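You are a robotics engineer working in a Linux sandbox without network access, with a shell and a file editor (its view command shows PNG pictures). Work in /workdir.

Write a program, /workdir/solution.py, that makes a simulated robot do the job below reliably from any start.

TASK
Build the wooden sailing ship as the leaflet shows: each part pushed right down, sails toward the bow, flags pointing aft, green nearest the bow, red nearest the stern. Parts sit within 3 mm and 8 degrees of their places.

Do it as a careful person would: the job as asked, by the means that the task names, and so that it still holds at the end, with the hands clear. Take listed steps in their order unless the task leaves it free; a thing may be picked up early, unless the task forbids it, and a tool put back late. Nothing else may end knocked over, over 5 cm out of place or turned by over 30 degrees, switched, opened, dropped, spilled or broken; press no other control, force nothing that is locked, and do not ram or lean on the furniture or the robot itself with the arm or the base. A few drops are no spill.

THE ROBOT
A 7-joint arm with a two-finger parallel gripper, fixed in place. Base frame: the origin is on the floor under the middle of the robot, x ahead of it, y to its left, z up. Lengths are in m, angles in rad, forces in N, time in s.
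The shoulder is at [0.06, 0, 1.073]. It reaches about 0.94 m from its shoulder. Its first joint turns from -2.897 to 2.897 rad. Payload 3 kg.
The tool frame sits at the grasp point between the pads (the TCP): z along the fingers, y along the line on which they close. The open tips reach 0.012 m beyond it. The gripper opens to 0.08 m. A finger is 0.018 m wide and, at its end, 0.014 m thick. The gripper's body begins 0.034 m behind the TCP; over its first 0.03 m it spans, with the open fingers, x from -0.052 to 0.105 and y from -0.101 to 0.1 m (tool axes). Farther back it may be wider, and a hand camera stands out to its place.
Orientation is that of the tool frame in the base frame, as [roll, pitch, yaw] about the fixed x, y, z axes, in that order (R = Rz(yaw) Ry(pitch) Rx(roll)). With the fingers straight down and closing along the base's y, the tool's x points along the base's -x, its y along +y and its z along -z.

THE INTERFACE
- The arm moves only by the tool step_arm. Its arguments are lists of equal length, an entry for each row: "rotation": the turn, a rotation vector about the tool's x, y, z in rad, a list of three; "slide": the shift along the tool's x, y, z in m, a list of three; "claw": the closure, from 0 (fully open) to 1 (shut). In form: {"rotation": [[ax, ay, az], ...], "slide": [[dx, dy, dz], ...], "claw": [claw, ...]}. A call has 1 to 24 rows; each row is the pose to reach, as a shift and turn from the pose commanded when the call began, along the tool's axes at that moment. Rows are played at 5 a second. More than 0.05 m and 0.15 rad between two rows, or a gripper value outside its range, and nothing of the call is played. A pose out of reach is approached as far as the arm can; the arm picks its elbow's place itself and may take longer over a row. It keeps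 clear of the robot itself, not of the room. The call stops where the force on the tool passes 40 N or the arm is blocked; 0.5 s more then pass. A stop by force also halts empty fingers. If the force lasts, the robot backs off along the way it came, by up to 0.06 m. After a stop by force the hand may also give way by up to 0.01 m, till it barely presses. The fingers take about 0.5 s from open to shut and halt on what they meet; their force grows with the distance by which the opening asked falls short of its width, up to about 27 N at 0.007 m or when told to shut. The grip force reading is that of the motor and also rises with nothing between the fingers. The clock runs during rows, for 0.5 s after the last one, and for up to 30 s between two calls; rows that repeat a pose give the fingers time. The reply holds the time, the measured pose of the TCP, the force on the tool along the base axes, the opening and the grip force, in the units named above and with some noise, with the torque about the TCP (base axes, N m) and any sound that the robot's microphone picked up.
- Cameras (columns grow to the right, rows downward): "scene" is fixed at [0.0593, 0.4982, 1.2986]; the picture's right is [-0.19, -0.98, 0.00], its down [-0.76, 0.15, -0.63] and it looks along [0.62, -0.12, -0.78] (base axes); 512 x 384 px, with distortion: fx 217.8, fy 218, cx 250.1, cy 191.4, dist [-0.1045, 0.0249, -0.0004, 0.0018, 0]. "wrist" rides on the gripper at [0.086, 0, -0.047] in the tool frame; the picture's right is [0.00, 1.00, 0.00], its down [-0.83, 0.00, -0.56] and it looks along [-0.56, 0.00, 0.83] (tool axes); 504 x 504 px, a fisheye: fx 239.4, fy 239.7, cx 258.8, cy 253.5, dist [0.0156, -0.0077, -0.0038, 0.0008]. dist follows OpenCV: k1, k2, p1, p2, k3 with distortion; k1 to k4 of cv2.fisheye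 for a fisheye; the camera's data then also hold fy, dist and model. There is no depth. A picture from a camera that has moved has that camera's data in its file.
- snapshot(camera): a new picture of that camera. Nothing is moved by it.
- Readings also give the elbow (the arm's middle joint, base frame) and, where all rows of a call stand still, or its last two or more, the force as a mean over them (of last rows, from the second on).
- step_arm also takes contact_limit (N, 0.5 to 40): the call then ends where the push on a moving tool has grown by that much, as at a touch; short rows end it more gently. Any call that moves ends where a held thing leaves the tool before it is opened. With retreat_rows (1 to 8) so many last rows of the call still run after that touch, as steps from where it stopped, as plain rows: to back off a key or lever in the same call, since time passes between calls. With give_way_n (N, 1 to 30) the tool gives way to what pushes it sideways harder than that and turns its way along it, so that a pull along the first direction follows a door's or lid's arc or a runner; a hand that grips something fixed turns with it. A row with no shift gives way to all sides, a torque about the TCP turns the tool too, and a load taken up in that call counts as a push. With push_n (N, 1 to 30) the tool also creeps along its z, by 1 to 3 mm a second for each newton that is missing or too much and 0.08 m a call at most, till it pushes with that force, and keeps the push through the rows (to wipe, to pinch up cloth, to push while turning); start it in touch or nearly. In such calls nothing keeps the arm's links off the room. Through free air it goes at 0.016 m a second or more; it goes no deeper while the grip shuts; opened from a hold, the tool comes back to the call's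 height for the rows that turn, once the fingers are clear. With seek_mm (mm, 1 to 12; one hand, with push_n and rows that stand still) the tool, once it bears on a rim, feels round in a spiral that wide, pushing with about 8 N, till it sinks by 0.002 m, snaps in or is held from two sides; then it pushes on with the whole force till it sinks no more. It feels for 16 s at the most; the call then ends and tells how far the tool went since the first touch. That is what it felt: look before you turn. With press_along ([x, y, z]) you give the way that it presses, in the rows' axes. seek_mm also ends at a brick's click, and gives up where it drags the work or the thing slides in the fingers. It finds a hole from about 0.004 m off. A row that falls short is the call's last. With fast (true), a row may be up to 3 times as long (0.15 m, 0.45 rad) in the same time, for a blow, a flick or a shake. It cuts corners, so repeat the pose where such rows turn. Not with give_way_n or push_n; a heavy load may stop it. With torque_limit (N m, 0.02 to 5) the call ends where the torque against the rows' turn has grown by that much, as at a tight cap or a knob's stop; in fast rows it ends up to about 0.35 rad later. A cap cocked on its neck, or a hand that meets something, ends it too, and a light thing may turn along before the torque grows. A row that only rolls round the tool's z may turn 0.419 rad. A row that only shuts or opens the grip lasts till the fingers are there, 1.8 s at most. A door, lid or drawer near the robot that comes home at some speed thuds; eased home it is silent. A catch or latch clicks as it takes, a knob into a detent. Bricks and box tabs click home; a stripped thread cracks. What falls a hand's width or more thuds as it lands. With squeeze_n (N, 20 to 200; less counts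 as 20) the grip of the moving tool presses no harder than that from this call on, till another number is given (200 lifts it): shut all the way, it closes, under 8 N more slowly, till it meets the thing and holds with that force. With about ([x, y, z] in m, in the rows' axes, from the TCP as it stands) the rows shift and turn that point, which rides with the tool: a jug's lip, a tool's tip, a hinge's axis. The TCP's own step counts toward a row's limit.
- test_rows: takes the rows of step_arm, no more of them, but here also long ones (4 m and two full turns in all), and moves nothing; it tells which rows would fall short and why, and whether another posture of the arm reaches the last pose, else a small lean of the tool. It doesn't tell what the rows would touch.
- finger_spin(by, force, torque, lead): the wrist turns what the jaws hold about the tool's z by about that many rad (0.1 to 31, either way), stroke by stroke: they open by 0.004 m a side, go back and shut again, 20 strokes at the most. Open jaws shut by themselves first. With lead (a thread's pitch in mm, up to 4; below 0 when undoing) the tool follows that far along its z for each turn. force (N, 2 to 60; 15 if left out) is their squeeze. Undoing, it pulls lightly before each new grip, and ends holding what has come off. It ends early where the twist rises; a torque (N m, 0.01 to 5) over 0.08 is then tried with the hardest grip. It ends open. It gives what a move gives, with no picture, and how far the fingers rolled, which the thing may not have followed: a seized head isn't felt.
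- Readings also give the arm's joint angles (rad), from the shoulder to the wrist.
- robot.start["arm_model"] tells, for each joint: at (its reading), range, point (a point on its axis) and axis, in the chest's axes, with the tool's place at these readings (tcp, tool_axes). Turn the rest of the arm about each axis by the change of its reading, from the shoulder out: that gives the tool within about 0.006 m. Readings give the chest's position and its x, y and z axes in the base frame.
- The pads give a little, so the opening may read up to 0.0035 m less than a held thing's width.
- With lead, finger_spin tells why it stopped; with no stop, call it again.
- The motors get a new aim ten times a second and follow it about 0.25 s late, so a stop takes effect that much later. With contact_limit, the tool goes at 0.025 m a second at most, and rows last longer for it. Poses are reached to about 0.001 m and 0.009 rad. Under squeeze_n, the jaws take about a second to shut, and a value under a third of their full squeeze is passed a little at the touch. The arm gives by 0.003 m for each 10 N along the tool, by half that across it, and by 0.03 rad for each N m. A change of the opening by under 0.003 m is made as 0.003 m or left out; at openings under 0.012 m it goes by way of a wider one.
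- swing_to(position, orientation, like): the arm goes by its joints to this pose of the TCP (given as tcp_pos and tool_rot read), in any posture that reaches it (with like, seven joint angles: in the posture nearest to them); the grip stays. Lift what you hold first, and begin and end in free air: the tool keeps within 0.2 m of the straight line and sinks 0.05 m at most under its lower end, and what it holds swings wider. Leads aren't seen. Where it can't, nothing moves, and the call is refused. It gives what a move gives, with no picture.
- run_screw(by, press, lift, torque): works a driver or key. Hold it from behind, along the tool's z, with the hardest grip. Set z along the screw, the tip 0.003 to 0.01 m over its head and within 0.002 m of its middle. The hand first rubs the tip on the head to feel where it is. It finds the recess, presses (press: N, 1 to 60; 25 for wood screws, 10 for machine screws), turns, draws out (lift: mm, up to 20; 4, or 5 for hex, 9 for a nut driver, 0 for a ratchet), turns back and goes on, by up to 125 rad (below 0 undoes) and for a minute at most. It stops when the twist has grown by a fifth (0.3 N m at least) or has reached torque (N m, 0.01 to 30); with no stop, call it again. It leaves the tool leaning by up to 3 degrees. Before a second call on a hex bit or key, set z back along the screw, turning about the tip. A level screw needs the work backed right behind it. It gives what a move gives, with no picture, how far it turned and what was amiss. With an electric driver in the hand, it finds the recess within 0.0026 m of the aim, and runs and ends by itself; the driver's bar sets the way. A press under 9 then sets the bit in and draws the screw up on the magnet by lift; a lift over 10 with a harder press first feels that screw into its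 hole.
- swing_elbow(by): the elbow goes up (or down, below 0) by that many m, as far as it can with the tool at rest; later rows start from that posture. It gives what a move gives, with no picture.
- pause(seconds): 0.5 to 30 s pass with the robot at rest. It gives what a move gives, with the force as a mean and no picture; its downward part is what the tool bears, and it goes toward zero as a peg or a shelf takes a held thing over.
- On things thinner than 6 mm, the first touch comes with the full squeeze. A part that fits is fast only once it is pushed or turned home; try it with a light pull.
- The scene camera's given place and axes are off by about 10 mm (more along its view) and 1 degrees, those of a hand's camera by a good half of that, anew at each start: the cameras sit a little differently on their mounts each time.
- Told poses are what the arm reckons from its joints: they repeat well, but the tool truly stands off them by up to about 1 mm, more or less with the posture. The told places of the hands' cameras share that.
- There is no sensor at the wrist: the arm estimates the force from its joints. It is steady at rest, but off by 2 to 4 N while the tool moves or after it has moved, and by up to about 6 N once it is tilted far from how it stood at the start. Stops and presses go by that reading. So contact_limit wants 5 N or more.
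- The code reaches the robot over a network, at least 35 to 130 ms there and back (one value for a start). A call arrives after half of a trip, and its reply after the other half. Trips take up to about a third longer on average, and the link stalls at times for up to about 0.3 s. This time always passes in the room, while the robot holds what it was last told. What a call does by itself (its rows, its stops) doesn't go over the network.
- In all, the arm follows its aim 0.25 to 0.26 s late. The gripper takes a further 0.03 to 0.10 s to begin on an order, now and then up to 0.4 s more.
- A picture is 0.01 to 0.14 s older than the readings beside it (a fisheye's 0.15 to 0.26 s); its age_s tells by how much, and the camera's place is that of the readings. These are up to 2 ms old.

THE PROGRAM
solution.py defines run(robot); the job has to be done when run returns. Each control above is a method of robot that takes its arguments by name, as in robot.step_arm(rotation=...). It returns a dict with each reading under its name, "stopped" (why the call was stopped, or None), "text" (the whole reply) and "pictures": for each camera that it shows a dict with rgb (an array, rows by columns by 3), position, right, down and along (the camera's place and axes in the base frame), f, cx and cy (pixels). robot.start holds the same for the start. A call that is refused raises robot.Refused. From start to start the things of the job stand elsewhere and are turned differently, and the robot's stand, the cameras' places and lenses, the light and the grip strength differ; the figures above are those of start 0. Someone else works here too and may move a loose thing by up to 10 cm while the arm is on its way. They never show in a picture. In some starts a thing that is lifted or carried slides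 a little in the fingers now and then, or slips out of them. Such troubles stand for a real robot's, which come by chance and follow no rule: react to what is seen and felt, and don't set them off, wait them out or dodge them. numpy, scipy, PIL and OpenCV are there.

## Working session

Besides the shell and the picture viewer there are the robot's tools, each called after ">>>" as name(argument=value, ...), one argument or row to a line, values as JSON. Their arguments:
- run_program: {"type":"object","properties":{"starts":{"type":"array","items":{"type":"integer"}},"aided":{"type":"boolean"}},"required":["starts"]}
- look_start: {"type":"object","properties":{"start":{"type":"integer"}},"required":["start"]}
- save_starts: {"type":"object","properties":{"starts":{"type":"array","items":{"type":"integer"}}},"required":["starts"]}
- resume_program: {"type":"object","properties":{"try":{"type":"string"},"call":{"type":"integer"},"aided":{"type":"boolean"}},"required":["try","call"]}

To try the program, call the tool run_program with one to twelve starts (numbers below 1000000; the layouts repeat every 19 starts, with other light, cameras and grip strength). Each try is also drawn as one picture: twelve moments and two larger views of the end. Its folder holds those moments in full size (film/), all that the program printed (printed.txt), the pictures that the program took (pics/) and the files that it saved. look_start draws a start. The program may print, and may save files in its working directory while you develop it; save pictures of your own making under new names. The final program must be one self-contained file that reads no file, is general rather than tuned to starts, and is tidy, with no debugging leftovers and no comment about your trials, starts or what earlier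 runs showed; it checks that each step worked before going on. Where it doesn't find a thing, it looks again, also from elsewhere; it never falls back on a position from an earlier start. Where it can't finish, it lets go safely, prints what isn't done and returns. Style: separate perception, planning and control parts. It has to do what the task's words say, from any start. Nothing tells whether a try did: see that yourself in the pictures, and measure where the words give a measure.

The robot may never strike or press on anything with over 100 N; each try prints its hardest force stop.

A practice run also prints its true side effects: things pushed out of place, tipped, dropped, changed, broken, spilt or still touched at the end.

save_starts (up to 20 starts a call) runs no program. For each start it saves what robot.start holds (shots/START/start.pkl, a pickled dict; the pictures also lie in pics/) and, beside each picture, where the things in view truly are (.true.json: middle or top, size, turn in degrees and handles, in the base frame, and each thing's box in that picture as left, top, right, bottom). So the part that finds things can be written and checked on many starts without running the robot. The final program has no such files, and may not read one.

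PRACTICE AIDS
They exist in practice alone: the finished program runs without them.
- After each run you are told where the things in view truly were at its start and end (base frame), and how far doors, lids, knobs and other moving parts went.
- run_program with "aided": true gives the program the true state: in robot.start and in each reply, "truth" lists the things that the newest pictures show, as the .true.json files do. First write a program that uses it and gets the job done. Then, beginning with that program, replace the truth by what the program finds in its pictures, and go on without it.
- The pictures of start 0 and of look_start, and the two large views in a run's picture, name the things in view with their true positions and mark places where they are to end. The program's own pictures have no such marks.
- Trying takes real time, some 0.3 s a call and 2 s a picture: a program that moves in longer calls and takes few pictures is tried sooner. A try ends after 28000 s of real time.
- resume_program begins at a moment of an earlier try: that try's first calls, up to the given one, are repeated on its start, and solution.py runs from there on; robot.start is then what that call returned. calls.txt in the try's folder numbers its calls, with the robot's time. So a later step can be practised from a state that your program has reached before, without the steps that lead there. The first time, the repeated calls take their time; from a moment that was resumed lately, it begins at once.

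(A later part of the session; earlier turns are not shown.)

```bash
cd /workdir; cat src/i_moves.py src/j_arm.py src/k_look.py
```

```text
# =============================================================================
# Planning: moves
# =============================================================================

# The part to take and how. With a seat, it is meant for that seat; direct tells whether it gets there in this grasp.
Move = collections.namedtuple("Move", "cost thing stance seat direct")
NO_MOVE = Move(np.inf, None, None, None, False)


def ramp(value, good, bad):
    """A cost that is 0 up to the good value and 1 at the bad one."""
    return np.maximum((value - good) / (bad - good), 0) ** 2


class Planner:
    def __init__(self, kin, scene):
        self.kin, self.scene = kin, scene

    def seat_poses(self, seat):
        return [self.scene.hull.pose @ T for T in seat.poses]

    def as_seated(self, seats):
        return [Thing(seat.kind, self.seat_poses(seat)[0]) for seat in seats if seat not in self.scene.seated]

    def seat_site(self, seat, grasps, without=()):
        return Site(self.kin, seat.kind, self.seat_poses(seat), grasps, self.scene.obstacles(without))

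    def pick_site(self, thing, without=(), more=(), grasps=None):
        grasps = grasps_of(thing.kind) if grasps is None else grasps
        return Site(self.kin, thing.kind, [thing.pose], grasps, self.scene.obstacles([thing, *without], more))

    def finishing(self, kind, site=None):
        """For each grasp, the cost of putting the part into the seat at the site; with no site, of holding it upright."""
        return tilt_cost(grasps_of(kind).poses) if site is None else site.costs(range(len(site.grasps))).min(0)

    def covering(self, thing):
        """The loose parts that lie over this one."""
        def lies_over(other):
            points = apply(other.pose, other.shape.rough)
            points = points[thing.clearance(points) > 1.5 * MM]
            return thing.hides(thing.middle - 5 * EZ, points).sum() > 2

        return [other for other in neighbours(thing, self.scene.loose, 0.0) if lies_over(other)]

    def in_the_way(self, move):
        """The loose parts that hinder the hand in the move."""
        tool, others = move.stance.tool, [other for other in self.scene.loose if other is not move.thing]
        shifts = np.outer(RISE, tool[2, :3])
        shifts = np.r_[shifts, shifts + move.stance.way @ tool[:3, :3]]
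        rooms = [hand_room(apply(inverse(tool) @ other.pose, other.shape.rough), move.stance.width, shifts) for other in others]
        return [others[k] for k in np.argsort(rooms) if rooms[k] < 0.5]

    def best_move(self, pairs, without=(), more=(), limit=np.inf):
        """The cheapest way to begin with one of the pairs of a part and its seat; with no seat, the part is put aside."""
        def weigh(thing, seat, site, onward, then=None):
            nonlocal best
            stance, cost = best_pick(site, onward + delays[seat], then, best.cost)
            if stance:
                best = Move(cost, thing, stance, seat, then is not None)

        best = NO_MOVE._replace(cost=limit)
        sites = {thing: self.pick_site(thing, without, more) for thing in dict(pairs)}
        kinds = {seat: thing.kind for thing, seat in pairs}
        delays = {seat: 0.4 * k for k, seat in enumerate(kinds)}
        targets = {seat: seat and self.seat_site(seat, grasps_of(kind), sites) for seat, kind in kinds.items()}
        values = functools.cache(lambda seat: regrasp_values(kinds[seat], self.finishing(kinds[seat], targets[seat])))
        for thing, seat in pairs:
            if seat:
                weigh(thing, seat, sites[thing], 0.0, targets[seat])
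        for thing, seat in pairs:
            if best.cost > MOVE_COST + 1 + delays[seat]:
                weigh(thing, seat, sites[thing], values(seat)[1])
        for thing, seat in pairs:
            if best.cost > MOVE_COST + 3 + delays[seat]:
                grasps, rests, costs = makeshifts(thing)
                weigh(thing, seat, self.pick_site(thing, without, more, grasps), (costs + values(seat)[0][rests]).min(1) + MOVE_COST)
        return best if best.thing else NO_MOVE

    def next_move(self, pairs, depth=2):
        """The best move for one of the pairs, or one that puts aside a part which is in the way."""
        best = self.best_move([(thing, seat) for thing, seat in pairs if not self.covering(thing)])
        for thing, seat in dict(pairs[::-1]).items():
            if depth and best.cost > 2 * MOVE_COST + 1:
                free = self.best_move([(thing, seat)], self.scene.loose, limit=best.cost - MOVE_COST)
                blockers = list(dict.fromkeys(self.covering(thing) + self.in_the_way(free))) if free.thing else []
                for blocker in blockers[:2]:
                    first = self.next_move([(blocker, None)], depth - 1)
                    cost = free.cost + first.cost + MOVE_COST * (len(blockers) - 1)
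                    best = min(best, first._replace(cost=cost), key=lambda move: move.cost)
        return best

    def precaution(self, seats):
        """A move that puts aside a part which would be hard to get at once these seats are filled."""
        coming = self.as_seated(seats)
        for thing in self.scene.loose:
            if any(np.linalg.norm((thing.middle - part.middle)[:2]) < 0.13 + part.shape.radius for part in coming):
                finishing = self.finishing(thing.kind)
                onward = np.minimum(finishing, regrasp_values(thing.kind, finishing)[1])
                later = best_pick(self.pick_site(thing, self.scene.loose, coming), onward)[1]
                if later > MOVE_COST + 1:
                    later = min(later, self.best_move([(thing, None)], self.scene.loose, coming, later).cost)
                    if self.best_move([(thing, None)], self.scene.loose, limit=later - 1.5).thing:
                        move = self.next_move([(thing, None)])
                        if move.thing:
                            return move
        return NO_MOVE

    def free_spots(self, kind, obstacles, count):
        """Good places on the bench to lay a part, each with a cost."""
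        along = apply(inverse(self.scene.bench), self.scene.hull.middle)[0]
        grid = np.mgrid[along - 0.45:along + 0.45:0.01, 0.05:0.4:0.01, 0:1].reshape(3, -1).T
        spots = apply(self.scene.bench, grid)
        low, tall = (ndimage.distance_transform_edt(obstacles.heights < BENCH_Z + height)[obstacles.cells(spots)] * obstacles.CELL
                     for height in (MM, 0.04))
        reach = np.linalg.norm((spots - self.kin.shoulder)[:, :2], axis=1)
        costs = (ramp(low - kind.shape.radius, 0.035, 0.012) + ramp(tall, 0.15, 0.06)
                 + ramp(grid[:, 1] - kind.shape.radius, 0.08, 0.03) + ramp(abs(reach - 0.53), 0, 0.25))
        costs[low < kind.shape.radius + 5 * MM] += 10
        chosen = []
        for _ in range(count):
            best = costs.argmin()
            chosen.append((spots[best], costs[best]))
            costs[np.linalg.norm(spots - spots[best], axis=1) < 0.06] = np.inf
        return chosen

    def lay_down(self, kind, grasp, seat=None):
        """The stance in which to lay the held part on the bench, and the pose to which it should come; it is meant for the seat."""
        finishing = self.finishing(kind, seat and self.seat_site(seat, grasps_of(kind)))
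        from_rest, by_rest = regrasp_values(kind, finishing)
        heights, rests, costs = (table[0] for table in lay_options(kind, grasp))
        totals = np.minimum(costs, 20) + np.minimum(from_rest[rests], 20) + tilt_cost(LEANING)
        coming = self.as_seated(itertools.chain(*STEPS) if seat is None else [])
        options = []
        for (spot, cost), lean in itertools.product(self.free_spots(kind, self.scene.obstacles(more=coming), 5), np.argsort(totals)[:3]):
            for yaw in np.arange(0, 360, 30) * DEG:
                R = turn(EZ * yaw) @ LEANING[lean, :3, :3] @ grasp.poses[0, :3, :3].T
                options.append((pose(R, (*(spot - R @ kind.centre)[:2], BENCH_Z + heights[lean] + 0.1 * MM)), lean, cost))
        site = Site(self.kin, kind, [at for at, _, _ in options], grasp, self.scene.obstacles())
        costs = site.costs([0])[:, 0] + [cost + totals[lean] - tilt_cost(LEANING[lean]) for _, lean, cost in options]
        best, least = (None, None), np.inf
        for k in np.argsort(costs)[:40]:
            if costs[k] < least - 0.3:
                at, lean, _ = options[k]
                thing = Thing(kind, squared(kind, come_to_rest(kind, at, kind.rests[rests[lean]][0])))
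                onward = best_pick(self.pick_site(thing, more=coming), np.minimum(finishing, by_rest), limit=from_rest[rests[lean]] + 4)[1]
                cost = costs[k] + np.clip(np.nan_to_num(onward - min(from_rest[rests[lean]], 20)), 0, 5)
                if cost < least:
                    best, least = (site.stances[k, 0], thing.pose), cost
        return best


# =============================================================================
# Control: the arm
# =============================================================================

class Trouble(Exception):
    """Something did not go as planned."""


class FellShort(Trouble):
    """The arm did not come to where it was sent."""


class Stuck(Exception):
    """The job cannot be finished."""


class Arm:
    """Moves the tool. Rows count from the commanded pose, which is therefore kept track of as aim."""

    FULL_OPENING = 0.08
    FAST, STEADY, GENTLE, SLOW = 0.045, 0.02, 0.01, 0.005  # lengths of rows

    def __init__(self, robot):
        self.robot = robot
        self.read(robot.start)
        self.aim, self.closure = self.tool, 1 - min(self.opening / self.FULL_OPENING, 1)
        self.mount = inverse(self.tool) @ camera_pose(robot.start["pictures"]["wrist"])
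        self.loaded = False

    def read(self, reply):
        self.tool = pose(Rotation.from_euler("xyz", reply["tool_rot"]).as_matrix(), reply["tcp_pos"])
        self.joints, self.opening = np.array(reply["joint angles"]), reply["gripper_width"]
        self.reply = reply  #DBG

    def play(self, poses, **options):
        """Goes through the poses; tells whether it came to the last one without being stopped."""
        for first in range(0, len(poses), 20):
            some = np.array(poses[first:first + 20])
            rows = inverse(self.aim) @ some
            reply = self.robot.step_arm(rotation=turn_vector(rows[:, :3, :3]).tolist(), slide=rows[:, :3, 3].tolist(),
                                        claw=[self.closure] * len(rows), **options)
            self.read(reply)
            sound(reply)  #DBG
            if reply["stopped"]:
                if "as much as was asked" not in reply["stopped"]: log("STOP", reply["stopped"], show(self.tool))  #DBG
                self.aim = self.tool
            else:
                self.aim = some[-1]
            if self.loaded and self.opening < 1.5 * MM:
                self.loaded = False
                raise Trouble("the part slipped out of the fingers")
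            if reply["stopped"]:
                return False
        return True

    def rows(self, poses, step):
        """Evenly spaced rows from the commanded pose through these poses."""
        poses = [self.aim, *poses]
        times = np.cumsum([0] + [max(apart / step, angle / 0.135) + 1e-6 for apart, angle in map(gap, poses, poses[1:])])
        places = np.interp(np.linspace(0, times[-1], int(times[-1]) + 2)[1:], times, np.arange(len(poses)))
        return [between(poses[k], poses[k + 1], place - k) for place in places for k in [min(int(place), len(poses) - 2)]]

    def follow(self, poses, step):
        """Moves through free air along the poses and comes to rest."""
        if not self.play(self.rows(poses, step) + [poses[-1]] * (2 if step > self.STEADY else 1)):
            raise Trouble("the arm was stopped on its way")
        if self.misses(3 * MM):
            log("  lag", show(inverse(self.aim) @ self.tool))  #DBG
            self.play([self.aim] * 3)
        if self.misses(3 * MM):
            log("SHORT", show(inverse(self.aim) @ self.tool), self.joints, self.reply["force"], self.reply["text"][-200:])  #DBG
            far, self.aim = self.misses(10 * MM), self.tool
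            if far:
                raise FellShort("the arm fell short")

    def misses(self, limit):
        apart, angle = gap(self.aim, self.tool)
        return max(apart, 0.12 * angle) > limit

    def corrected(self, goal):
        """The pose to command so that the tool truly comes to a goal nearby."""
        return goal @ inverse(self.tool) @ self.aim

    def move(self, goal, step=STEADY):
        self.follow([self.corrected(goal)], step)

    def feel(self, goal, force):
        """Moves straight to the goal, but stops where it meets this force; tells whether it came there."""
        return self.play(self.rows([self.corrected(goal)], self.SLOW), contact_limit=force)

    def ease_off(self):
        """Stops pushing."""
        self.play([self.tool] * 2)

    def open(self, width):
        self.loaded, self.closure = False, 1 - min(width / self.FULL_OPENING, 1)
        self.play([self.aim] * 2)

    def shut(self):
        self.closure = 1.0
        self.play([self.aim] * 3)

    def raise_elbow(self):
        self.read(self.robot.swing_elbow(by=0.2))
        self.aim = self.tool

    def look(self):
        reply = self.robot.snapshot(camera="wrist")
        picture = reply["pictures"]["wrist"]
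        self.tool = camera_pose(picture) @ inverse(self.mount)
        keep(self, reply)  #DBG
        return View(picture, self.tool, self.opening)


# =============================================================================
# Control: going places and looking
# =============================================================================

class Scout:
    """Takes the hand over the things on the bench, and keeps the scene up to date with what the camera shows."""

    def __init__(self, arm, kin, scene):
        self.arm, self.kin, self.scene = arm, kin, scene
        self.rng = np.random.default_rng(0)
        self.hold = None
        self.suspects = []  # places near which a thing has gone missing

    def travel(self, goal):
        """Takes the hand to the goal, or as near above it as is safe; tells whether that is within reach."""
        arm = self.arm
        for last_try in (False, True):
            poses = route(self.kin, self.scene.obstacles(), arm.aim, arm.joints, goal, self.hold and self.hold.body())
            if poses is None:
                return False
            if gap(poses[0], arm.aim)[0] > 2 * MM:
                arm.move(poses[0])
            if last_try or self.kin.elbow_sag(arm.joints) > 0.02:
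                log("  elbow", arm.joints)  #DBG
                arm.raise_elbow()
            try:
                arm.follow(poses, arm.FAST)
                return True
            except FellShort:
                if last_try:
                    return False

    def look(self):
        view = self.arm.look()
        if self.hold:
            self.hold.follow(view)
        return view

    def tour(self, goals):
        return [self.look() for goal in goals if self.travel(goal)]

    def camera_at(self, eye, yaw, dip):
        """The tool's pose in which the camera is at the eye and looks toward yaw, down by dip."""
        along, right = level(yaw) * np.cos(dip) - EZ * np.sin(dip), level(yaw + np.pi / 2)
        return pose(np.array([right, np.cross(along, right), along]).T, eye) @ inverse(self.arm.mount)

    def within_reach(self, eye, reach=0.68):
        outward = (eye - self.kin.shoulder) * (1, 1, 0)
        return eye - unit(outward) * max(0, np.linalg.norm(outward) - reach)

    def both_sides(self, tool):
        """Views from either side of a pose of the tool, or from the pose itself where those are out of reach."""
        side = 0.04 * unit(tool[:3, 1] * (1, 1, 0))
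        side *= np.sign((self.arm.tool[:3, 3] - tool[:3, 3]) @ side) or 1
        views = self.tour([shifted(tool, side), shifted(tool, -side)])
        return views if len(views) == 2 else views + self.tour([tool])

    def around(self, centre, height=0.21):
        """Views of a place from all sides."""
        yaw = heading(centre - self.kin.shoulder)
        places = [(-0.14, 0), (-0.05, 0.12), (0.08, 0.08), (0, 0), (0.08, -0.08), (-0.05, -0.12)]
        eyes = [self.within_reach((*centre[:2], BENCH_Z + height) + turn(EZ * yaw) @ (x, y, 0), 0.72) for x, y in places]
        return self.tour(self.camera_at(eye, yaw, np.clip(np.arctan2(height, (centre - eye) @ level(yaw)), 56 * DEG, 80 * DEG)) for eye in eyes)

    def overview(self, angles):
        """Views from high above, in these directions from the robot."""
        angles = sorted(angles, reverse=heading(self.arm.tool[:3, 3]) > np.mean(angles))
        return self.tour(self.camera_at(0.42 * level(angle) + 1.13 * EZ, angle, 68 * DEG) for angle in angles)

    def find_ship(self):
        """Finds the bench and the hull, and from the hull how the camera sits on the hand."""
        scene = self.scene
        for angles in ((0, 40, 80), (100, 60, 20, -20), (-40, 10, 50, 120)):
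            views = self.overview(np.multiply(angles, DEG))
            scene.bench = find_bench(views, self.rng)
            scene.hull = find_hull(views, scene.bench, self.rng)
            if scene.hull:
                along, across, _ = apply(inverse(scene.bench), scene.hull.pose[:3, 3])
                scene.fixtures = [Thing(LEAFLET, scene.bench @ pose(None, (along + x, across + 0.11, 0))) for x in (-0.2, 0.2)]
                View.mount_error = np.eye(4)
                support = calibrate_on(scene.hull, self.tour(self.hull_viewpoints()), self.rng)
                log("hull %.2f" % support, show(scene.hull.pose), show(View.mount_error))  #DBG
                if support > 0.6:
                    return
        raise Stuck("the hull was not found")

    def hull_viewpoints(self):
        for yaw, dip, x in ((-90, 65, -0.03), (-45, 75, 0.02), (0, 56, -0.03), (0, 80, 0.04), (45, 75, -0.07), (90, 65, 0), (135, 60, 0), (180, 55, 0)):
            yaw, dip = heading(self.scene.bench[:3, 1]) + yaw * DEG, dip * DEG
            eye = apply(self.scene.hull.pose, (x, 0, 0.076)) - 0.19 * (level(yaw) * np.cos(dip) - EZ * np.sin(dip))
            yield self.camera_at(eye, yaw, dip)

    def sweep(self, shift=0.0):
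        """Views of the whole work place, in three rows along the bench."""
        bench = self.scene.bench
        middle, facing = apply(inverse(bench), self.scene.hull.middle)[0], heading(bench[:3, 1])
        places = middle + shift + np.linspace(0.48, -0.48, 7) * (np.sign(apply(inverse(bench), self.arm.tool[:3, 3])[0] - middle) or 1)
        goals = []
        for across, height, dip in ((0.26, 0.28, 66), (0.11, 0.28, 66), (-0.04, 0.23, 56)):
            for eye in (self.within_reach(apply(bench, (along, across, height))) for along in places):
                goals.append(self.camera_at(eye, facing + np.clip(heading(eye) - facing, -0.5, 0.5) / 2, dip * DEG))
            places = places[::-1]
        return self.tour(goals)

    def survey(self):
        """Finds everything on the bench."""
        scene = self.scene
        self.find_ship()
        views = self.sweep()
        self.follow_ship(nearest_views(views, scene.hull.middle, 4))
        leaflet = find_leaflet(views, scene.bench, scene.hull, self.rng)
        scene.fixtures = [leaflet] if leaflet else scene.fixtures
        volume = self.discover(views, apply(scene.bench, (apply(inverse(scene.bench), scene.hull.middle)[0], 0.26, 0)), (0.66, 0.33))
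        scene.clutter = find_clutter(volume, scene.things)

    def discover(self, views, centre, reach, on_deck=False):
        """Looks for the things that are lacking, so far to either side of the centre, along and across the bench."""
        scene = self.scene
        middle = apply(inverse(scene.bench), centre)[:2]
        low, high = np.maximum(middle - reach, (-9, -0.066)), np.maximum(middle + reach, (-9, 0.1))
        volume = Volume(scene.bench, (*low, 0), (*high, 0.3 if on_deck else 0.15), views, [] if on_deck else scene.ship)
        for thing in scene.things:
            volume.erase(thing)
        found = find_things(volume, scene.lacking(), views, scene.things, self.rng)
        for thing in found:
            if thing.kind in PARTS:
                thing.pose = squared(thing.kind, refitted(thing, nearest_views(views, thing.middle, 6), scene.things + found).pose)
        scene.add(found)
        log("found", [desc(t) for t in found] if len(found) < 5 else len(found), "lacking", [k.name for k in scene.lacking()])  #DBG
        return volume

    def search(self, centre):
        """Looks round a place for what has been moved or has fallen."""
        log("search", centre)  #DBG
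        views = self.around(centre)
        self.audit(views, centre)
        self.audit_seats(views)
        self.suspects = [place for place in self.suspects if np.linalg.norm((place - centre)[:2]) > 0.06]
        for on_deck in (False, True):
            if self.scene.lacking() and (not on_deck or self.scene.hull.clearance(np.array([[*centre[:2], BENCH_Z + 0.05]]))[0] < 0.12):
                self.discover(views, centre, (0.18, 0.18), on_deck)

    def search_suspects(self):
        for _ in range(len(self.suspects)):
            if self.suspects:
                self.search(self.suspects.pop())

    def search_everywhere(self):
        scene = self.scene
        views = self.sweep(self.rng.uniform(-0.08, 0.08))
        self.audit(views, scene.hull.middle, np.inf)
        self.audit_seats(views)
        self.discover(views, apply(scene.bench, (apply(inverse(scene.bench), scene.hull.middle)[0], 0.26, 0)), (0.7, 0.33))

    def lose(self, thing):
        self.scene.remove(thing)
        self.suspects.append(thing.middle)

    def screens(self, view, thing):
        """Whatever may hide the thing in the view."""
        return [other for other in self.scene.things if other is not thing] + ([self.hold.body(view.tool)] if self.hold else [])

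    def clear_views(self, thing, views, share=0.7):
        return [view for view in nearest_views(views, thing.middle, 4) if np.linalg.norm(view.eye - thing.middle) < 0.33
                and share_in_view(thing, view, neighbours(thing, self.screens(view, thing), 0.12)) > share]

    def sighting(self, thing, views, spread=(2 * MM,) * 3 + (0.05,) * 3, reaches=(5, 3, 2)):
        """The thing as the views show it near where it is believed to be."""
        return settle(Thing(thing.kind, thing.pose), views, self.screens(views[-1], thing), reaches, spread)

    def audit(self, views, centre, reach=0.22):
        """Checks that the things near a place are still where they were; tells whether they all are."""
        present = np.linalg.norm((self.scene.hull.middle - centre)[:2]) > reach + 0.1 or self.follow_ship(views, False)
        for thing in self.scene.loose + self.scene.fixtures:
            if thing.kind is not LEAFLET and np.linalg.norm((thing.middle - centre)[:2]) < reach and (clear := self.clear_views(thing, views)):
                merit = self.sighting(thing, clear).merit
                if merit < 0.35: log("  audit", desc(thing), "%.2f" % merit, len(clear), "%.2f" % np.linalg.norm(clear[0].eye - thing.middle))  #DBG
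                if merit < 0.15:
                    self.lose(thing)
                    present = False
        return present

    def sits(self, part, views):
        """Whether the views show a part of the ship in its place."""
        seen = self.sighting(part, views)
        apart, angle = gap(seen.pose, part.pose)
        log("  sits", desc(part), "%.2f" % seen.merit, len(views), show(inverse(part.pose) @ seen.pose), off_truth(part))  #DBG
        return seen.merit > 0.2 and apart < 4 * MM and angle < 10 * DEG

    def audit_seats(self, views):
        """Checks which seats are filled, as far as the views show them."""
        scene = self.scene
        for seat in itertools.chain(*STEPS):
            if seat in scene.seated:
                part = scene.seated[seat]
                if len(clear := self.clear_views(part, views)) > 1 and not self.sits(part, clear):
                    scene.unseat(seat)
                    self.suspects.append(part.middle)
            elif scene.lacking()[seat.kind] and (seat.base is None or seat.base in scene.seated):
                for part in (Thing(seat.kind, scene.hull.pose @ T) for T in seat.poses):
                    if (clear := self.clear_views(part, views, 0.4)) and self.sighting(part, clear).merit > 0.5 and self.sits(part, clear):
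                        scene.seated[seat] = part
                        break

    def follow_ship(self, views, closely=True):
        """Tells whether the ship is still where it was, and finds it anew if not. Close views also refine its pose."""
        scene = self.scene
        views = [view for view in views if share_in_view(scene.hull, view, []) > 0.4]
        if not views:
            return True
        hull = self.sighting(scene.hull, views, (2 * MM,) * 3 + (0.02,) * 3)
        apart, angle = gap(hull.pose, scene.hull.pose)
        if hull.merit < 0.45 or apart > 2 * MM: log("  hull %.2f" % hull.merit, closely, show(inverse(scene.hull.pose) @ hull.pose))  #DBG
        if hull.merit < 0.3 or apart > 6 * MM:
            return self.find_ship_again()
        if closely:
            scene.move_ship(hull.pose)
        return True

    def find_ship_again(self):
        """Looks for the ship from high above; tells whether it has stayed where it was."""
        scene, before = self.scene, self.scene.hull.pose
        views = self.overview(heading(scene.hull.middle) + np.array([-25, 0, 25]) * DEG)
        rough = find_hull(views, scene.bench, self.rng, before)
        tried = []
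        for start in [before] + [rough.pose] * bool(rough):
            for _ in range(2):
                scene.move_ship(start)
                tried.append(self.sighting(scene.hull, views, (0.01,) * 3 + (0.05,) * 3, (8, 5, 3, 2)))
                start = tried[-1].pose
        hull = max(tried, key=lambda thing: thing.merit)
        log("  hull again", ["%.2f" % t.merit for t in tried], show(inverse(before) @ hull.pose))  #DBG
        scene.move_ship(hull.pose if hull.merit > 0.35 else before)
        if hull.merit <= 0.35:
            raise Trouble("the hull is not to be seen")
        apart, angle = gap(hull.pose, before)
        return apart < 6 * MM and angle < 2 * DEG
```

```bash
cd /workdir; cat src/e3_track.py src/d_fit.py src/c_cam.py; cat dev/dbg.py dev/lg.py dev/rl.py dev/build.py
```

```text
# =============================================================================
# Perception: keeping track of things that are known
# =============================================================================

def share_in_view(body, view, others):
    points = body.skin[:80]
    shown = view.shows(points)
    for other in others:
        shown &= ~other.hides(view.eye, points)
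    return shown.mean()


def at_rest(thing):
    """The nearest pose in which the part can stay on the bench or in a rack, or None if there is none near."""
    slots = {place[2] for rack in RACKS for kind, place in rack.slots if kind is thing.kind}
    rests = [T for T, _ in thing.kind.rests] + [pose(None, EZ * height * MM) for height in slots]
    poses = [come_to_rest(thing.kind, thing.pose, rest) for rest in rests]
    misfits = [max(apart / (5 * MM), angle / (9 * DEG)) for apart, angle in (gap(at, thing.pose) for at in poses)]
    return poses[np.argmin(misfits)] if min(misfits) < 1 else None


def refitted(thing, views, others, rng=None):
    """The part as the views show it, at rest if that fits them. With rng, other turns and places nearby are tried too."""
    others = [other for other in others if other is not thing]
    best = settle(Thing(thing.kind, thing.pose), views, others, spread=(3 * MM,) * 3 + (0.08,) * 3)
    if rng:
        variant = best_variant(thing, views, others, rng, 2 if best.merit > 0.55 else 12)
        best = variant if variant.merit > best.merit + 0.03 else best
    if (rest := at_rest(best)) is not None:
        resting = settle(Thing(thing.kind, rest), views, others, (3, 2), (2 * MM, 2 * MM, 0.5 * MM, 0.003, 0.003, 0.1))
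        best = resting if resting.merit > best.merit - 0.05 else best
    return best


class Hold:
    """A part between the pads; at is its pose in the tool's frame.

    One picture hardly tells how far away a part is. Its outline is therefore traced while its pose is known,
    and later pictures are only compared with that.
    """

    def __init__(self, thing, view):
        self.kind, self.opening, self.at = thing.kind, view.opening, inverse(view.tool) @ thing.pose
        self.merits = []
        self.trace(view)

    @property
    def grasp(self):
        return Grasps([inverse(self.at)], [self.opening + 0.5 * MM], [0.0])

    @property
    def square(self):
        return any(gap(at, self.at)[1] < 4 * DEG for at in self.pinched(self.kind.pinches))

    def body(self, tool=np.eye(4)):
        return Thing(self.kind, tool @ self.at)

    def pinched(self, pinches):
        """The poses that the part takes if the pads come to lie flat on one of the pinches."""
        for block, axis in blocks(pinches):
            side, middle = self.at[:3, axis] * np.sign(self.at[1, axis]), block.mean(1)
            if side[1] > 0.6 and abs(np.ptp(block[axis]) - self.opening - 0.5 * MM) < 2.5 * MM:
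                flat = nudged(self.at, np.r_[0, 0, 0, turn_vector(aligning(side, EY))], apply(self.at, middle))
                yield shifted(flat, -EY * apply(flat, middle))

    def trace(self, view):
        body = self.body(view.tool)
        match = EdgeMatch(view, body, [], 2)
        world, gradient, offset, weight = match.terms(1.2)
        plain = weight > 0.4 * match.weight
        world += gradient * (offset / np.sum(gradient ** 2, 1))[:, None]
        self.points, self.tangents = apply(inverse(body.pose), world[plain]), match.tangents[plain]

    def traced_edges(self, view, body, _):
        shown = view.shows(apply(body.pose, self.points))
        return self.points[shown], self.tangents[shown]

    def tracked(self, at, view, spread, frame, reaches=(3, 2)):
        """The part with its traced outline fitted to the view, beginning at this pose between the pads."""
        thing = Thing(self.kind, view.tool @ at)
        thing.merit = fit(thing, [view], [], reaches, spread, view.tool @ frame, self.traced_edges)
        return thing

    def pinch(self, view, others):
        """Finds how the part came to lie as the fingers shut."""
        self.opening = view.opening
        flat = list(self.pinched(self.kind.pinches))
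        seen = [self.tracked(at, view, (0.7 * MM, 0.5 * MM, 0.7 * MM, 0.003, 0.02, 0.003), np.eye(4))
                for at in flat if gap(at, self.at)[1] < 8 * DEG]
        if not seen or seen[0].merit < 0.45:
            seen = [settle(Thing(self.kind, view.tool @ at), [view], others, spread=(MM, MM, MM, 0.05, 0.05, 0.1), frame=view.tool)
                    for at in (*flat, *self.pinched(self.kind.ends), self.at)]
        best = max(seen, key=lambda thing: thing.merit)
        log("  pinch %.2f open %.1f" % (best.merit, self.opening / MM), len(seen), show(inverse(view.tool) @ best.pose @ inverse(self.at)))  #DBG
        self.at = inverse(view.tool) @ best.pose
        self.trace(view)

    def follow(self, view):
        """Looks whether the part has slid or turned between the pads."""
        down = unit(-view.tool[2, :3] * (1, 0, 1))
        frame, spread = pose(aligning(EZ, down)), (0.5 * MM, 0.1 * MM, 3 * MM, 0.001, 0.1, 0.001)
        stayed = self.tracked(self.at, view, (1e-6,) * 6, frame, (2,))
        slid = self.tracked(self.at, view, spread, frame)
        if slid.merit < 0.7:
            step = 3 * MM / (self.kind.shape.radius + np.linalg.norm(self.body().middle))
            starts = [nudged(self.at, np.r_[down * way * MM, EY * angle], np.zeros(3))
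                      for way in range(-6, 13, 3) for angle in np.r_[-np.arange(step, 0.4, step), np.arange(0, 0.4, step)]]
            tried = sorted((self.tracked(at, view, spread, frame, (4,)) for at in starts), key=lambda thing: -thing.merit)
            tried = [self.tracked(inverse(view.tool) @ thing.pose, view, spread, frame) for thing in tried[:4]]
            slid = max(slid, *tried, key=lambda thing: thing.merit - 8 * gap(thing.pose, stayed.pose)[0] - 0.3 * gap(thing.pose, stayed.pose)[1])
        if slid.merit > max(stayed.merit + 0.15, 0.4):
            log("  SLID %.2f %.2f" % (stayed.merit, slid.merit), show(inverse(view.tool) @ slid.pose @ inverse(self.at)), off_truth(slid))  #DBG
            self.at = inverse(view.tool) @ slid.pose
        self.merits.append(max(stayed.merit, slid.merit))
# =============================================================================
# Perception: fitting shapes to the edges in pictures
# =============================================================================

def visible_edges(view, body, others):
    """Points and tangents, in the body's frame, of the edges that the view should show."""
    shape, eye = body.shape, view.camera[:3, 3]
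    own_eye = apply(inverse(body.pose), eye)
    rays = unit(own_eye - shape.edge_points)
    left, right = np.sum(shape.edge_left * rays, 1), np.sum(shape.edge_right * rays, 1)
    keep = np.flatnonzero(((left > 0) != (right > 0)) | (shape.edge_sharp & (np.minimum(left, right) > 0.25)))
    outward = unit(shape.edge_left[keep] + shape.edge_right[keep])
    lifted = shape.edge_points[keep] + 0.3 * MM * rays[keep] + 0.02 * MM * outward
    keep = keep[~shape.hides(own_eye, lifted, -0.05 * MM)]
    keep = keep[view.shows(apply(body.pose, shape.edge_points[keep]))]
    for other in others:
        if other is not body and len(keep):
            keep = keep[~other.hides(eye, apply(body.pose, shape.edge_points[keep]), 0.5 * MM)]
    return shape.edge_points[keep], shape.edge_tangents[keep]


class EdgeMatch:
    """Model edge points in one view, each with the picture's edges that lie across it within reach pixels."""

    def __init__(self, view, body, others, reach, edges=visible_edges):
        self.view, self.body = view, body
        self.points, self.tangents = edges(view, body, others)
        start = view.project(apply(body.pose, self.points))
        along = view.project(apply(body.pose, self.points + MM * self.tangents)) - start
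        lengths = np.linalg.norm(along, axis=1)
        along = unit(along)
        self.across = along[:, ::-1] * (1, -1)
        self.origin = np.sum(start * self.across, 1)
        steps = np.arange(-reach - 1.0, reach + 1.1, 0.5)
        line = start[:, None] + steps[:, None] * self.across[:, None]
        profile = sum(sample(view.smooth, line + k * along[:, None]) for k in (-0.9, 0, 0.9)) / 3
        slope = np.linalg.norm(profile[:, 2:] - profile[:, :-2], axis=2)
        shade = np.linalg.norm(profile[:, 2:] + profile[:, :-2], axis=2).mean(1, keepdims=True) / 2
        before, here, after = slope[:, :-2], slope[:, 1:-1], slope[:, 2:]
        peak = (here > before) & (here >= after)
        self.places = steps[2:-2] + 0.25 * np.where(peak, (after - before) / (2 * here - before - after + 1e-6), 0)
        contrast = here / (0.06 * shade + 3.0)
        self.strength = peak * contrast ** 4 / (1 + contrast ** 4) * contrast ** 0.3
        self.weight = np.minimum(lengths * body.shape.spacing / MM / 3, 1)

    def terms(self, tolerance):
        """World points, pixels per metre of their motion, offsets to the matched edges, and weights."""
        world = apply(self.body.pose, self.points)
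        pixels = self.view.project(world[:, None] + 0.1 * MM * np.eye(4)[:, 1:])
        across = np.sum(pixels * self.across[:, None], 2)
        offsets = self.places + (self.origin - across[:, 0])[:, None]
        merit = self.strength / (1 + (offsets / tolerance) ** 2) ** 2
        best = np.arange(len(world)), merit.argmax(1)
        return world, (across[:, 1:] - across[:, :1]) / (0.1 * MM), offsets[best], np.minimum(merit[best], 1) * self.weight

    def support(self):
        """How much of the model's outline the picture confirms, and how much was in view."""
        return self.terms(1.2)[3].sum(), self.weight.sum()


def twist_jacobian(world, gradient, pivot):
    return np.concatenate([gradient, np.cross(world - pivot, gradient)], 1)


def fit(body, views, others, reaches, spread, frame=None, edges=visible_edges):
    """Moves the body onto its edges in the views and returns the share of its outline that is confirmed.

    spread tells how far the pose may be off: three shifts and three turns in the frame, by default at the body's middle.
    """
    first, frame = body.pose, pose(None, body.middle) if frame is None else frame
    basis = np.kron(np.eye(2), frame[:3, :3])
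    stiffness = basis @ np.diag(1 / np.square(spread)) @ basis.T
    drift = np.zeros(6)
    for reach in reaches:
        matches = [EdgeMatch(view, body, others, reach, edges) for view in views]
        for tolerance in (reach, 0.7 * reach, 0.5 * reach):
            world, gradient, offset, weight = (np.concatenate(x) for x in zip(*[m.terms(tolerance) for m in matches]))
            J = twist_jacobian(world, gradient, frame[:3, 3] + drift[:3])
            drift += np.linalg.solve((J.T * weight) @ J + stiffness, (J.T * weight) @ offset - stiffness @ drift)
            body.pose = nudged(first, drift, frame[:3, 3])
    confirmed, seen = np.sum([m.support() for m in matches], 0)
    return confirmed / (seen + 3)


def calibrate(hull, views, others=()):
    """Finds how the camera truly sits on the hand, from views of the hull that differ in turn and tilt."""
    damping = np.diag(1 / np.square([0.02] * 3 + [0.05] * 3 + [0.01] * 3 + [0.02] * 3))
    standing = np.diag(1 / np.square([np.inf, np.inf, 0.1 * MM, 0.01 * DEG, 0.01 * DEG] + [np.inf] * 7))
    for reach in (9, 7, 5, 4, 3, 2, 2):
        matches = [EdgeMatch(view, hull, others, reach) for view in views]
        for tolerance in (reach, 0.7 * reach, 0.5 * reach):
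            amiss = np.r_[0, 0, hull.pose[2, 3] - BENCH_Z, np.cross(EZ, hull.pose[:3, 2]), np.zeros(6)]
            normal, rhs = damping + standing, -standing @ amiss
            for match in matches:
                world, gradient, offset, weight = match.terms(tolerance)
                camera = match.view.camera
                by_mount = -twist_jacobian(apply(inverse(camera), world), gradient @ camera[:3, :3], 0)
                J = np.concatenate([twist_jacobian(world, gradient, hull.pose[:3, 3]), by_mount], 1)
                normal += (J.T * weight) @ J
                rhs += (J.T * weight) @ offset
            step = np.linalg.solve(normal, rhs)
            hull.pose = nudged(hull.pose, step[:6])
            View.mount_error = View.mount_error @ pose(turn(step[9:]), step[6:9])
    confirmed, seen = np.sum([m.support() for m in matches], 0)
    return confirmed / seen


# =============================================================================
# Perception: pictures
# =============================================================================

# Per material: ranges of log brightness against the bench, of hue in degrees and of saturation.
TONES = {BENCH: ((-0.5, 9), (-999, 999), (-9, 0.085)), PINE: ((-1.5, 9), (45, 69), (0.22, 0.9)),
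         TEAK: ((-9, 9), (28, 60), (0.17, 9)), CLOTH: ((-1.3, 9), (57, 85), (0.09, 0.32)),
         DARK: ((-9, -0.7), (-999, 999), (-9, 0.35)), YELLOW: ((-9, 9), (64, 88), (0.3, 9)),
         RED: ((-9, 9), (-12, 16), (0.17, 9)), GREEN: ((-9, 9), (125, 215), (0.12, 9))}
TONE_BLUR = (0.35, 8, 0.06)


def material_map(rgb):
    """For each pixel, how well it fits each material (0 to 255), whatever the light and the colour cast."""
    logs = np.log(rgb + 6)
    glaring = (rgb > 245).any(2) & (rgb > 215).all(2)
    pale = ~glaring & (logs[..., 2] > np.percentile(logs[::4, ::4, 2], 93) - 0.45)
    tone = cv2.transform(logs, np.array([[1 / 3, 1 / 3, 1 / 3], [1, -1, 0], [0, 1, -1]]))
    light, warm, green = cv2.split(tone - np.median(tone[pale][::7], 0))
    saturation = np.hypot(warm, green) * ~glaring
    plain = ((saturation < 0.05) & (light > -0.8)).astype(np.float32)
    light -= cv2.blur(plain * light, (41, 41)) / (cv2.blur(plain, (41, 41)) + 0.03)
    measures = light, (np.degrees(np.arctan2(green, warm)) + 90) % 360 - 90, saturation
    fits = np.empty(light.shape + (len(TONES),), np.uint8)
    for material, ranges in TONES.items():
        margins = [np.minimum(m - low, high - m) / blur for m, (low, high), blur in zip(measures, ranges, TONE_BLUR)]
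        fits[..., material] = 255 * np.clip(np.minimum.reduce(margins) + 0.5, 0, 1)
    return fits


def camera_pose(picture):
    axes = np.array([picture["right"], picture["down"], picture["along"]], float).T
    return pose(Rotation.from_matrix(axes).as_matrix(), picture["position"])


class View:
    """A picture of the hand's fisheye camera, with the tool's pose and opening at that moment."""

    mount_error = np.eye(4)

    def __init__(self, picture, tool, opening):
        self.told, self.tool, self.opening = camera_pose(picture), tool, opening
        self.focal = np.array([picture["f"], picture["fy"]], np.float32)
        self.centre = np.array([picture["cx"], picture["cy"]], np.float32)
        self.dist = np.array(picture["dist"], np.float32)
        self.rgb = np.asarray(picture["rgb"])
        self.smooth = cv2.GaussianBlur(self.rgb.astype(np.float32), (0, 0), 0.55)
        self.hand = fingers_at(tool, opening) + [Body(PALM_FRONT, tool)]
        self._mask_made_for = None

    @property
    def camera(self):
        return self.told @ View.mount_error

    @property
    def eye(self):
        return self.camera[:3, 3]

    def materials(self):
        return material_map(self.smooth)

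    def lens(self):
        """The pixels inside the lens's circle."""
        inside = np.zeros(self.rgb.shape[:2], np.uint8)
        cv2.circle(inside, np.round(self.centre).astype(int), int(1.05 * self.focal[0]), 1, -1)
        return np.pad(inside[4:-4, 4:-4], 4) > 0

    @property
    def mask(self):
        """The pixels that show the room rather than the hand."""
        if self._mask_made_for is not View.mount_error:
            hand = cv2.dilate(self.covered_by(self.hand).astype(np.uint8), np.ones((5, 5)))
            self._mask, self._mask_made_for = self.lens & (hand == 0), View.mount_error
        return self._mask

    @property
    def bare(self):
        """The pixels that surely show the bare bench."""
        return self.mask & (cv2.erode(np.ascontiguousarray(self.materials[..., BENCH]), np.ones((3, 3))) > 150)

    def covered_by(self, bodies):
        """The pixels in which the bodies appear."""
        covered = np.zeros(self.rgb.shape[:2], np.uint8)
        for body in bodies:
            for solid in body.shape.solids:
                local = apply(inverse(self.camera) @ body.pose, solid.wire)
                local = local[local[:, 2] > 0.1 * np.linalg.norm(local, axis=1)]
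                if len(local) > 2:
                    ring = local[cv2.convexHull((local[:, :2] / local[:, 2:]).astype(np.float32), returnPoints=False)[:, 0]]
                    fine = np.linspace(ring, np.roll(ring, -1, 0), 8, endpoint=False, axis=1).reshape(-1, 3)
                    cv2.fillPoly(covered, [np.round(self.pixels(fine) * 8).astype(np.int32)], 1, shift=3)
        return covered > 0

    def pixels(self, local):
        """Pixel of points that are given in the camera's own frame."""
        radius = np.sqrt(local[..., 0] ** 2 + local[..., 1] ** 2) + 1e-9
        angle = np.arctan2(radius, local[..., 2])
        square, k = angle * angle, self.dist
        scale = angle * (1 + square * (k[0] + square * (k[1] + square * (k[2] + square * k[3])))) / radius
        return local[..., :2] * scale[..., None] * self.focal + self.centre

    def project(self, points):
        return self.pixels(apply(inverse(self.camera).astype(points.dtype), points))

    def index(self, points):
        """Rows and columns of the pixels at which points appear."""
        pixels = (self.project(points) + 0.5).astype(np.int32)
        return pixels[..., 1].clip(0, self.rgb.shape[0] - 1), pixels[..., 0].clip(0, self.rgb.shape[1] - 1)

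    def shows(self, points):
        """Whether points are inside the picture and not behind the hand."""
        at = self.index(points)
        shown = self.mask[at]
        close = np.flatnonzero(~shown & self.lens[at] & (np.linalg.norm(points - self.eye, axis=1) < 0.16))
        for body in self.hand if len(close) else ():
            close = close[~body.hides(self.eye, points[close], 0.8 * MM)]
        shown[close] = True
        return shown


def sample(image, pixels):
    """Values of an image between its pixels; zero outside of it."""
    flat = pixels.reshape(-1, 2).astype(np.float32)
    padded = np.resize(flat, (len(flat) // 1024 + 1, 1024, 2))
    values = cv2.remap(image, padded, None, cv2.INTER_LINEAR)
    return values.reshape((-1,) + image.shape[2:])[:len(flat)].reshape(pixels.shape[:-1] + image.shape[2:])



import resource, os, pickle, time, traceback
np.set_printoptions(suppress=True, linewidth=200)
DEV = dict(calls=0, pics=[], truth=[], states=[], clock=0.0, file=open("log.txt", "w"))


def show(T):
    return "[%s|%s]" % (" ".join("%.1f" % x for x in T[:3, 3] * 1e3), " ".join("%.1f" % x for x in turn_vector(T[:3, :3]) / DEG))


def log(*words):
    print("%4.0f c%d p%d" % (DEV["clock"], DEV["calls"], len(DEV["pics"])), *words, file=DEV["file"], flush=True)


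def desc(f):
    a, r = np.degrees(np.arctan2(-f.pose[2, 0], f.pose[2, 2])), np.degrees(np.arcsin(np.clip(f.pose[2, 1], -1, 1)))
    return f.kind.name + ("" if abs(a) + abs(r) < 8 else " a%d r%d" % (a, r)) + "@%.0f,%.0f" % tuple(f.middle[:2] * 1e3)


def sound(reply):
    DEV["clock"] = reply.get("time_s", DEV["clock"])
    for line in reply["text"].split("\n"):
        if any(w in line for w in ("sound", "heard", "short", "thud", "click")):
            log("  SAYS", line[:200])


def keep(arm, reply):
    DEV["truth"] = reply.get("truth") or []
    DEV["pics"].append(dict(call=DEV["calls"], tool=arm.tool, opening=arm.opening, truth=DEV["truth"], joints=arm.joints))


def off_truth(thing):
    same = [t for t in DEV["truth"] if thing.kind.name in t["name"]]
    if not same:
        return ""
    t = min(same, key=lambda t: np.linalg.norm(thing.middle - t["centre"]))
    if np.linalg.norm(thing.middle - t["centre"]) > 0.04:
        return "T?"
    return "T(%s) y%.0f t%s/%.0f" % (" ".join("%.0f" % x for x in (np.array(t["centre"]) - thing.middle) * 1e3), (t["yaw"] - heading(thing.pose[:3, 0]) / DEG + 180) % 360 - 180, t["tilt"], np.arccos(min(1, thing.pose[2, 2])) / DEG)


class Counted:
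    def __init__(self, robot):
        self.robot, self.start, self.Refused = robot, robot.start, robot.Refused

    def __getattr__(self, name):
        def call(**kw):
            reply = getattr(self.robot, name)(**kw)
            DEV["calls"] += 1
            return reply
        return call


def checkpoint(b):
    sc = b.scene
    if sc.hull is None:
        return
    pack = lambda things: [(t.kind.name, t.pose) for t in things]
    DEV["states"].append(dict(call=DEV["calls"], bench=sc.bench, hull=sc.hull.pose, things=pack(sc.fixtures + sc.loose), clutter=sc.clutter, failures=list(sc.failures),
                              seated={s.name: t.pose for s, t in sc.seated.items()}, mount_error=View.mount_error, mount=b.arm.mount, aim=b.arm.aim, closure=b.arm.closure,
                              suspects=list(b.scout.suspects), holding=bool(b.scout.hold)))
    pickle.dump(dict(states=DEV["states"], pics=DEV["pics"], start=DEV["start"]), open("state.pkl", "wb"))
    log("checkpoint cpu %.0f mem %d" % (time.process_time(), resource.getrusage(0).ru_maxrss / 1024))


def resume(b):
    if RESUME is None:
        return False
    s, sc = RESUME["state"], b.scene
    kinds = {k.name: k for k in RACKS + PARTS + [LEAFLET]}
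    sc.bench, sc.hull, sc.failures = s["bench"], Thing(HULL, s["hull"]), s["failures"]
    sc.add([Thing(kinds[n], p) for n, p in s["things"]])
    sc.clutter = s["clutter"]
    sc.seated.update({seat: Thing(seat.kind, s["seated"][seat.name]) for seats in STEPS for seat in seats if seat.name in s["seated"]})
    View.mount_error, b.arm.mount, b.arm.aim, b.arm.closure, b.scout.suspects = s["mount_error"], s["mount"], s["aim"], s["closure"], s["suspects"]
    return True


real_run = run


def run(robot):
    robot = Counted(robot)
    if RESUME is not None:
        robot.start = {**RESUME["start"], **{k: v for k, v in robot.start.items() if k != "pictures"}, "arm_model": RESUME["start"]["arm_model"]}
        DEV["calls"] = RESUME["state"]["call"]
    DEV["start"] = {k: v for k, v in robot.start.items() if k != "pictures"}
    DEV["start"]["pictures"] = {"wrist": {k: v for k, v in robot.start["pictures"]["wrist"].items() if k != "rgb"}}
    log(os.getcwd(), os.cpu_count(), os.path.exists("/workdir/src"))
    try:
        real_run(robot)
    except Exception:
        log(traceback.format_exc())
        print(traceback.format_exc()[-600:])
import sys,glob,re
"usage: lg.py RUN [START [c0 c1]]: unusual events (all lines between calls c0 and c1)"
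run=int(sys.argv[1]); start=sys.argv[2] if len(sys.argv)>2 else '*'
def short(l):
    l=re.sub(r'^ *\d+ c(\d+) p(\d+) +',r'\1/\2 ',l); l=l.replace('-0.0','0').replace('0.0 ','0 ').replace('0.0|','0|').replace('0.0]','0]')
    return re.sub(' +',' ',l).replace(' at the ',' ').replace(' in the ',' ').replace('small sail','ss').replace('large sail','ls')[:190]
for d in sorted(glob.glob(f'/workdir/runs/{run:03d}_start{start}')):
    L=open(d+'/log.txt').read().split('\n'); print('==',d.split('/')[-1],[short(l) for l in L if 'checkpoint' in l][-1:], open(d+'/printed.txt').read()[-90:].replace('\n',' ') if glob.glob(d+'/printed.txt') else '')
    move=None
    for l in L:
        m=re.match(r' *\d+ c(\d+) p(\d+) +(\S+) ?(.*)',l)
        if not m:
            if 'Error' in l: print(l[:200])
            continue
        c,w,r=int(m[1]),m[3],m[4]
        if w=='checkpoint': continue
        if len(sys.argv)>3:
            if int(sys.argv[3])<=c<=int(sys.argv[4]): print(short(l))
            continue
        if w=='MOVE': move=l; continue
        f=[float(x) for x in re.findall(r'(?<![\d.])0\.\d\d(?!\d)',r)[:1]]
        odd=w in('TROUBLE','STOP','SLID','SHORT','SAYS','search','audit') or (w=='found' and (c>70 or 'lacking []' not in r)) or (w=='hull' and 'again' in r)
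        odd|=w in('seen','held','laid','base','sits','pinch') and bool(f) and f[0]<{'sits':.3,'base':.3}.get(w,.45)
        if w=='press':
            s=float(r.split()[2]); odd=s>2.2 or s<-3
        if odd:
            if move: print(short(move)); move=None
            print('  ',short(l))
from common import *
import os
def rdir(run,start=None): return glob.glob(f'/workdir/runs/{run:03d}_start{"*" if start is None else start}')[0]
class Run:
    def __init__(s,run,start=None):
        s.dir=rdir(run,start); s.d=pickle.load(open(s.dir+'/state.pkl','rb'))
        s.files=sorted(glob.glob(f'{s.dir}/pics/*_wrist.png'),key=lambda f:int(f.split('/')[-1].split('_')[0]))
        s.files=s.files[len(s.files)-max(len(s.files)-1,0):]
        s.states=s.d['states']; View.mount_error=s.states[0]['mount_error']
    def v(s,p):
        "p as in the log (1-based: the picture just taken)"
        m=s.d['pics'][p-1]; v=View(vw.load(s.files[p-1]),m['tool'],m['opening']); v.truth=m['truth']; v.meta=m; return v
    def state(s,call): return [x for x in s.states if x['call']<=call][-1]
    def scene(s,call):
        st=s.state(call); sc=Scene(); kinds={k.name:k for k in RACKS+PARTS+[LEAFLET]}
        sc.bench,sc.hull,sc.failures=st['bench'],Thing(HULL,st['hull']),st['failures']
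        sc.add([Thing(kinds[n],p) for n,p in st['things']]); sc.clutter=st['clutter']
        sc.seated.update({seat:Thing(seat.kind,st['seated'][seat.name]) for seats in STEPS for seat in seats if seat.name in st['seated']})
        return sc
SEATS={s.name:s for seats in STEPS for s in seats}
import sys,glob,pickle,base64,zlib,re
ORDER=['a_geom','b_shape','b2_parts','b3_kinds','c_cam','d_fit','e_find','e2_room','e3_track','f_kin','g_grasp','h_plan','i_moves','j_arm','k_look','l_job']
def source(): return '\n\n\n'.join(open(f'/workdir/src/{f}.py').read().strip('\n') for f in ORDER)+'\n'
if __name__=='__main__':
    s=source()
    if sys.argv[1:2]==['final']:
        s=''.join(l for l in s.splitlines(True) if not l.rstrip().endswith('#DBG')).replace('          scout.survey()','        scout.survey()')
    else:
        res='None'
        if len(sys.argv)>2:
            d=pickle.load(open(glob.glob(f'/workdir/runs/{sys.argv[1]}*/state.pkl')[0],'rb'))
            st=[x for x in d['states'] if x['call']==int(sys.argv[2])][0]
            res='pickle.loads(zlib.decompress(base64.b64decode(%r)))'%base64.b64encode(zlib.compress(pickle.dumps(dict(state=st,start=d['start']))))
        s+=open('/workdir/dev/dbg.py').read()+'\nimport zlib, base64\nRESUME = '+res+'\n'
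    compile(s,'solution.py','exec'); open('/workdir/solution.py','w').write(s); print(len(s.splitlines()),'lines')
```

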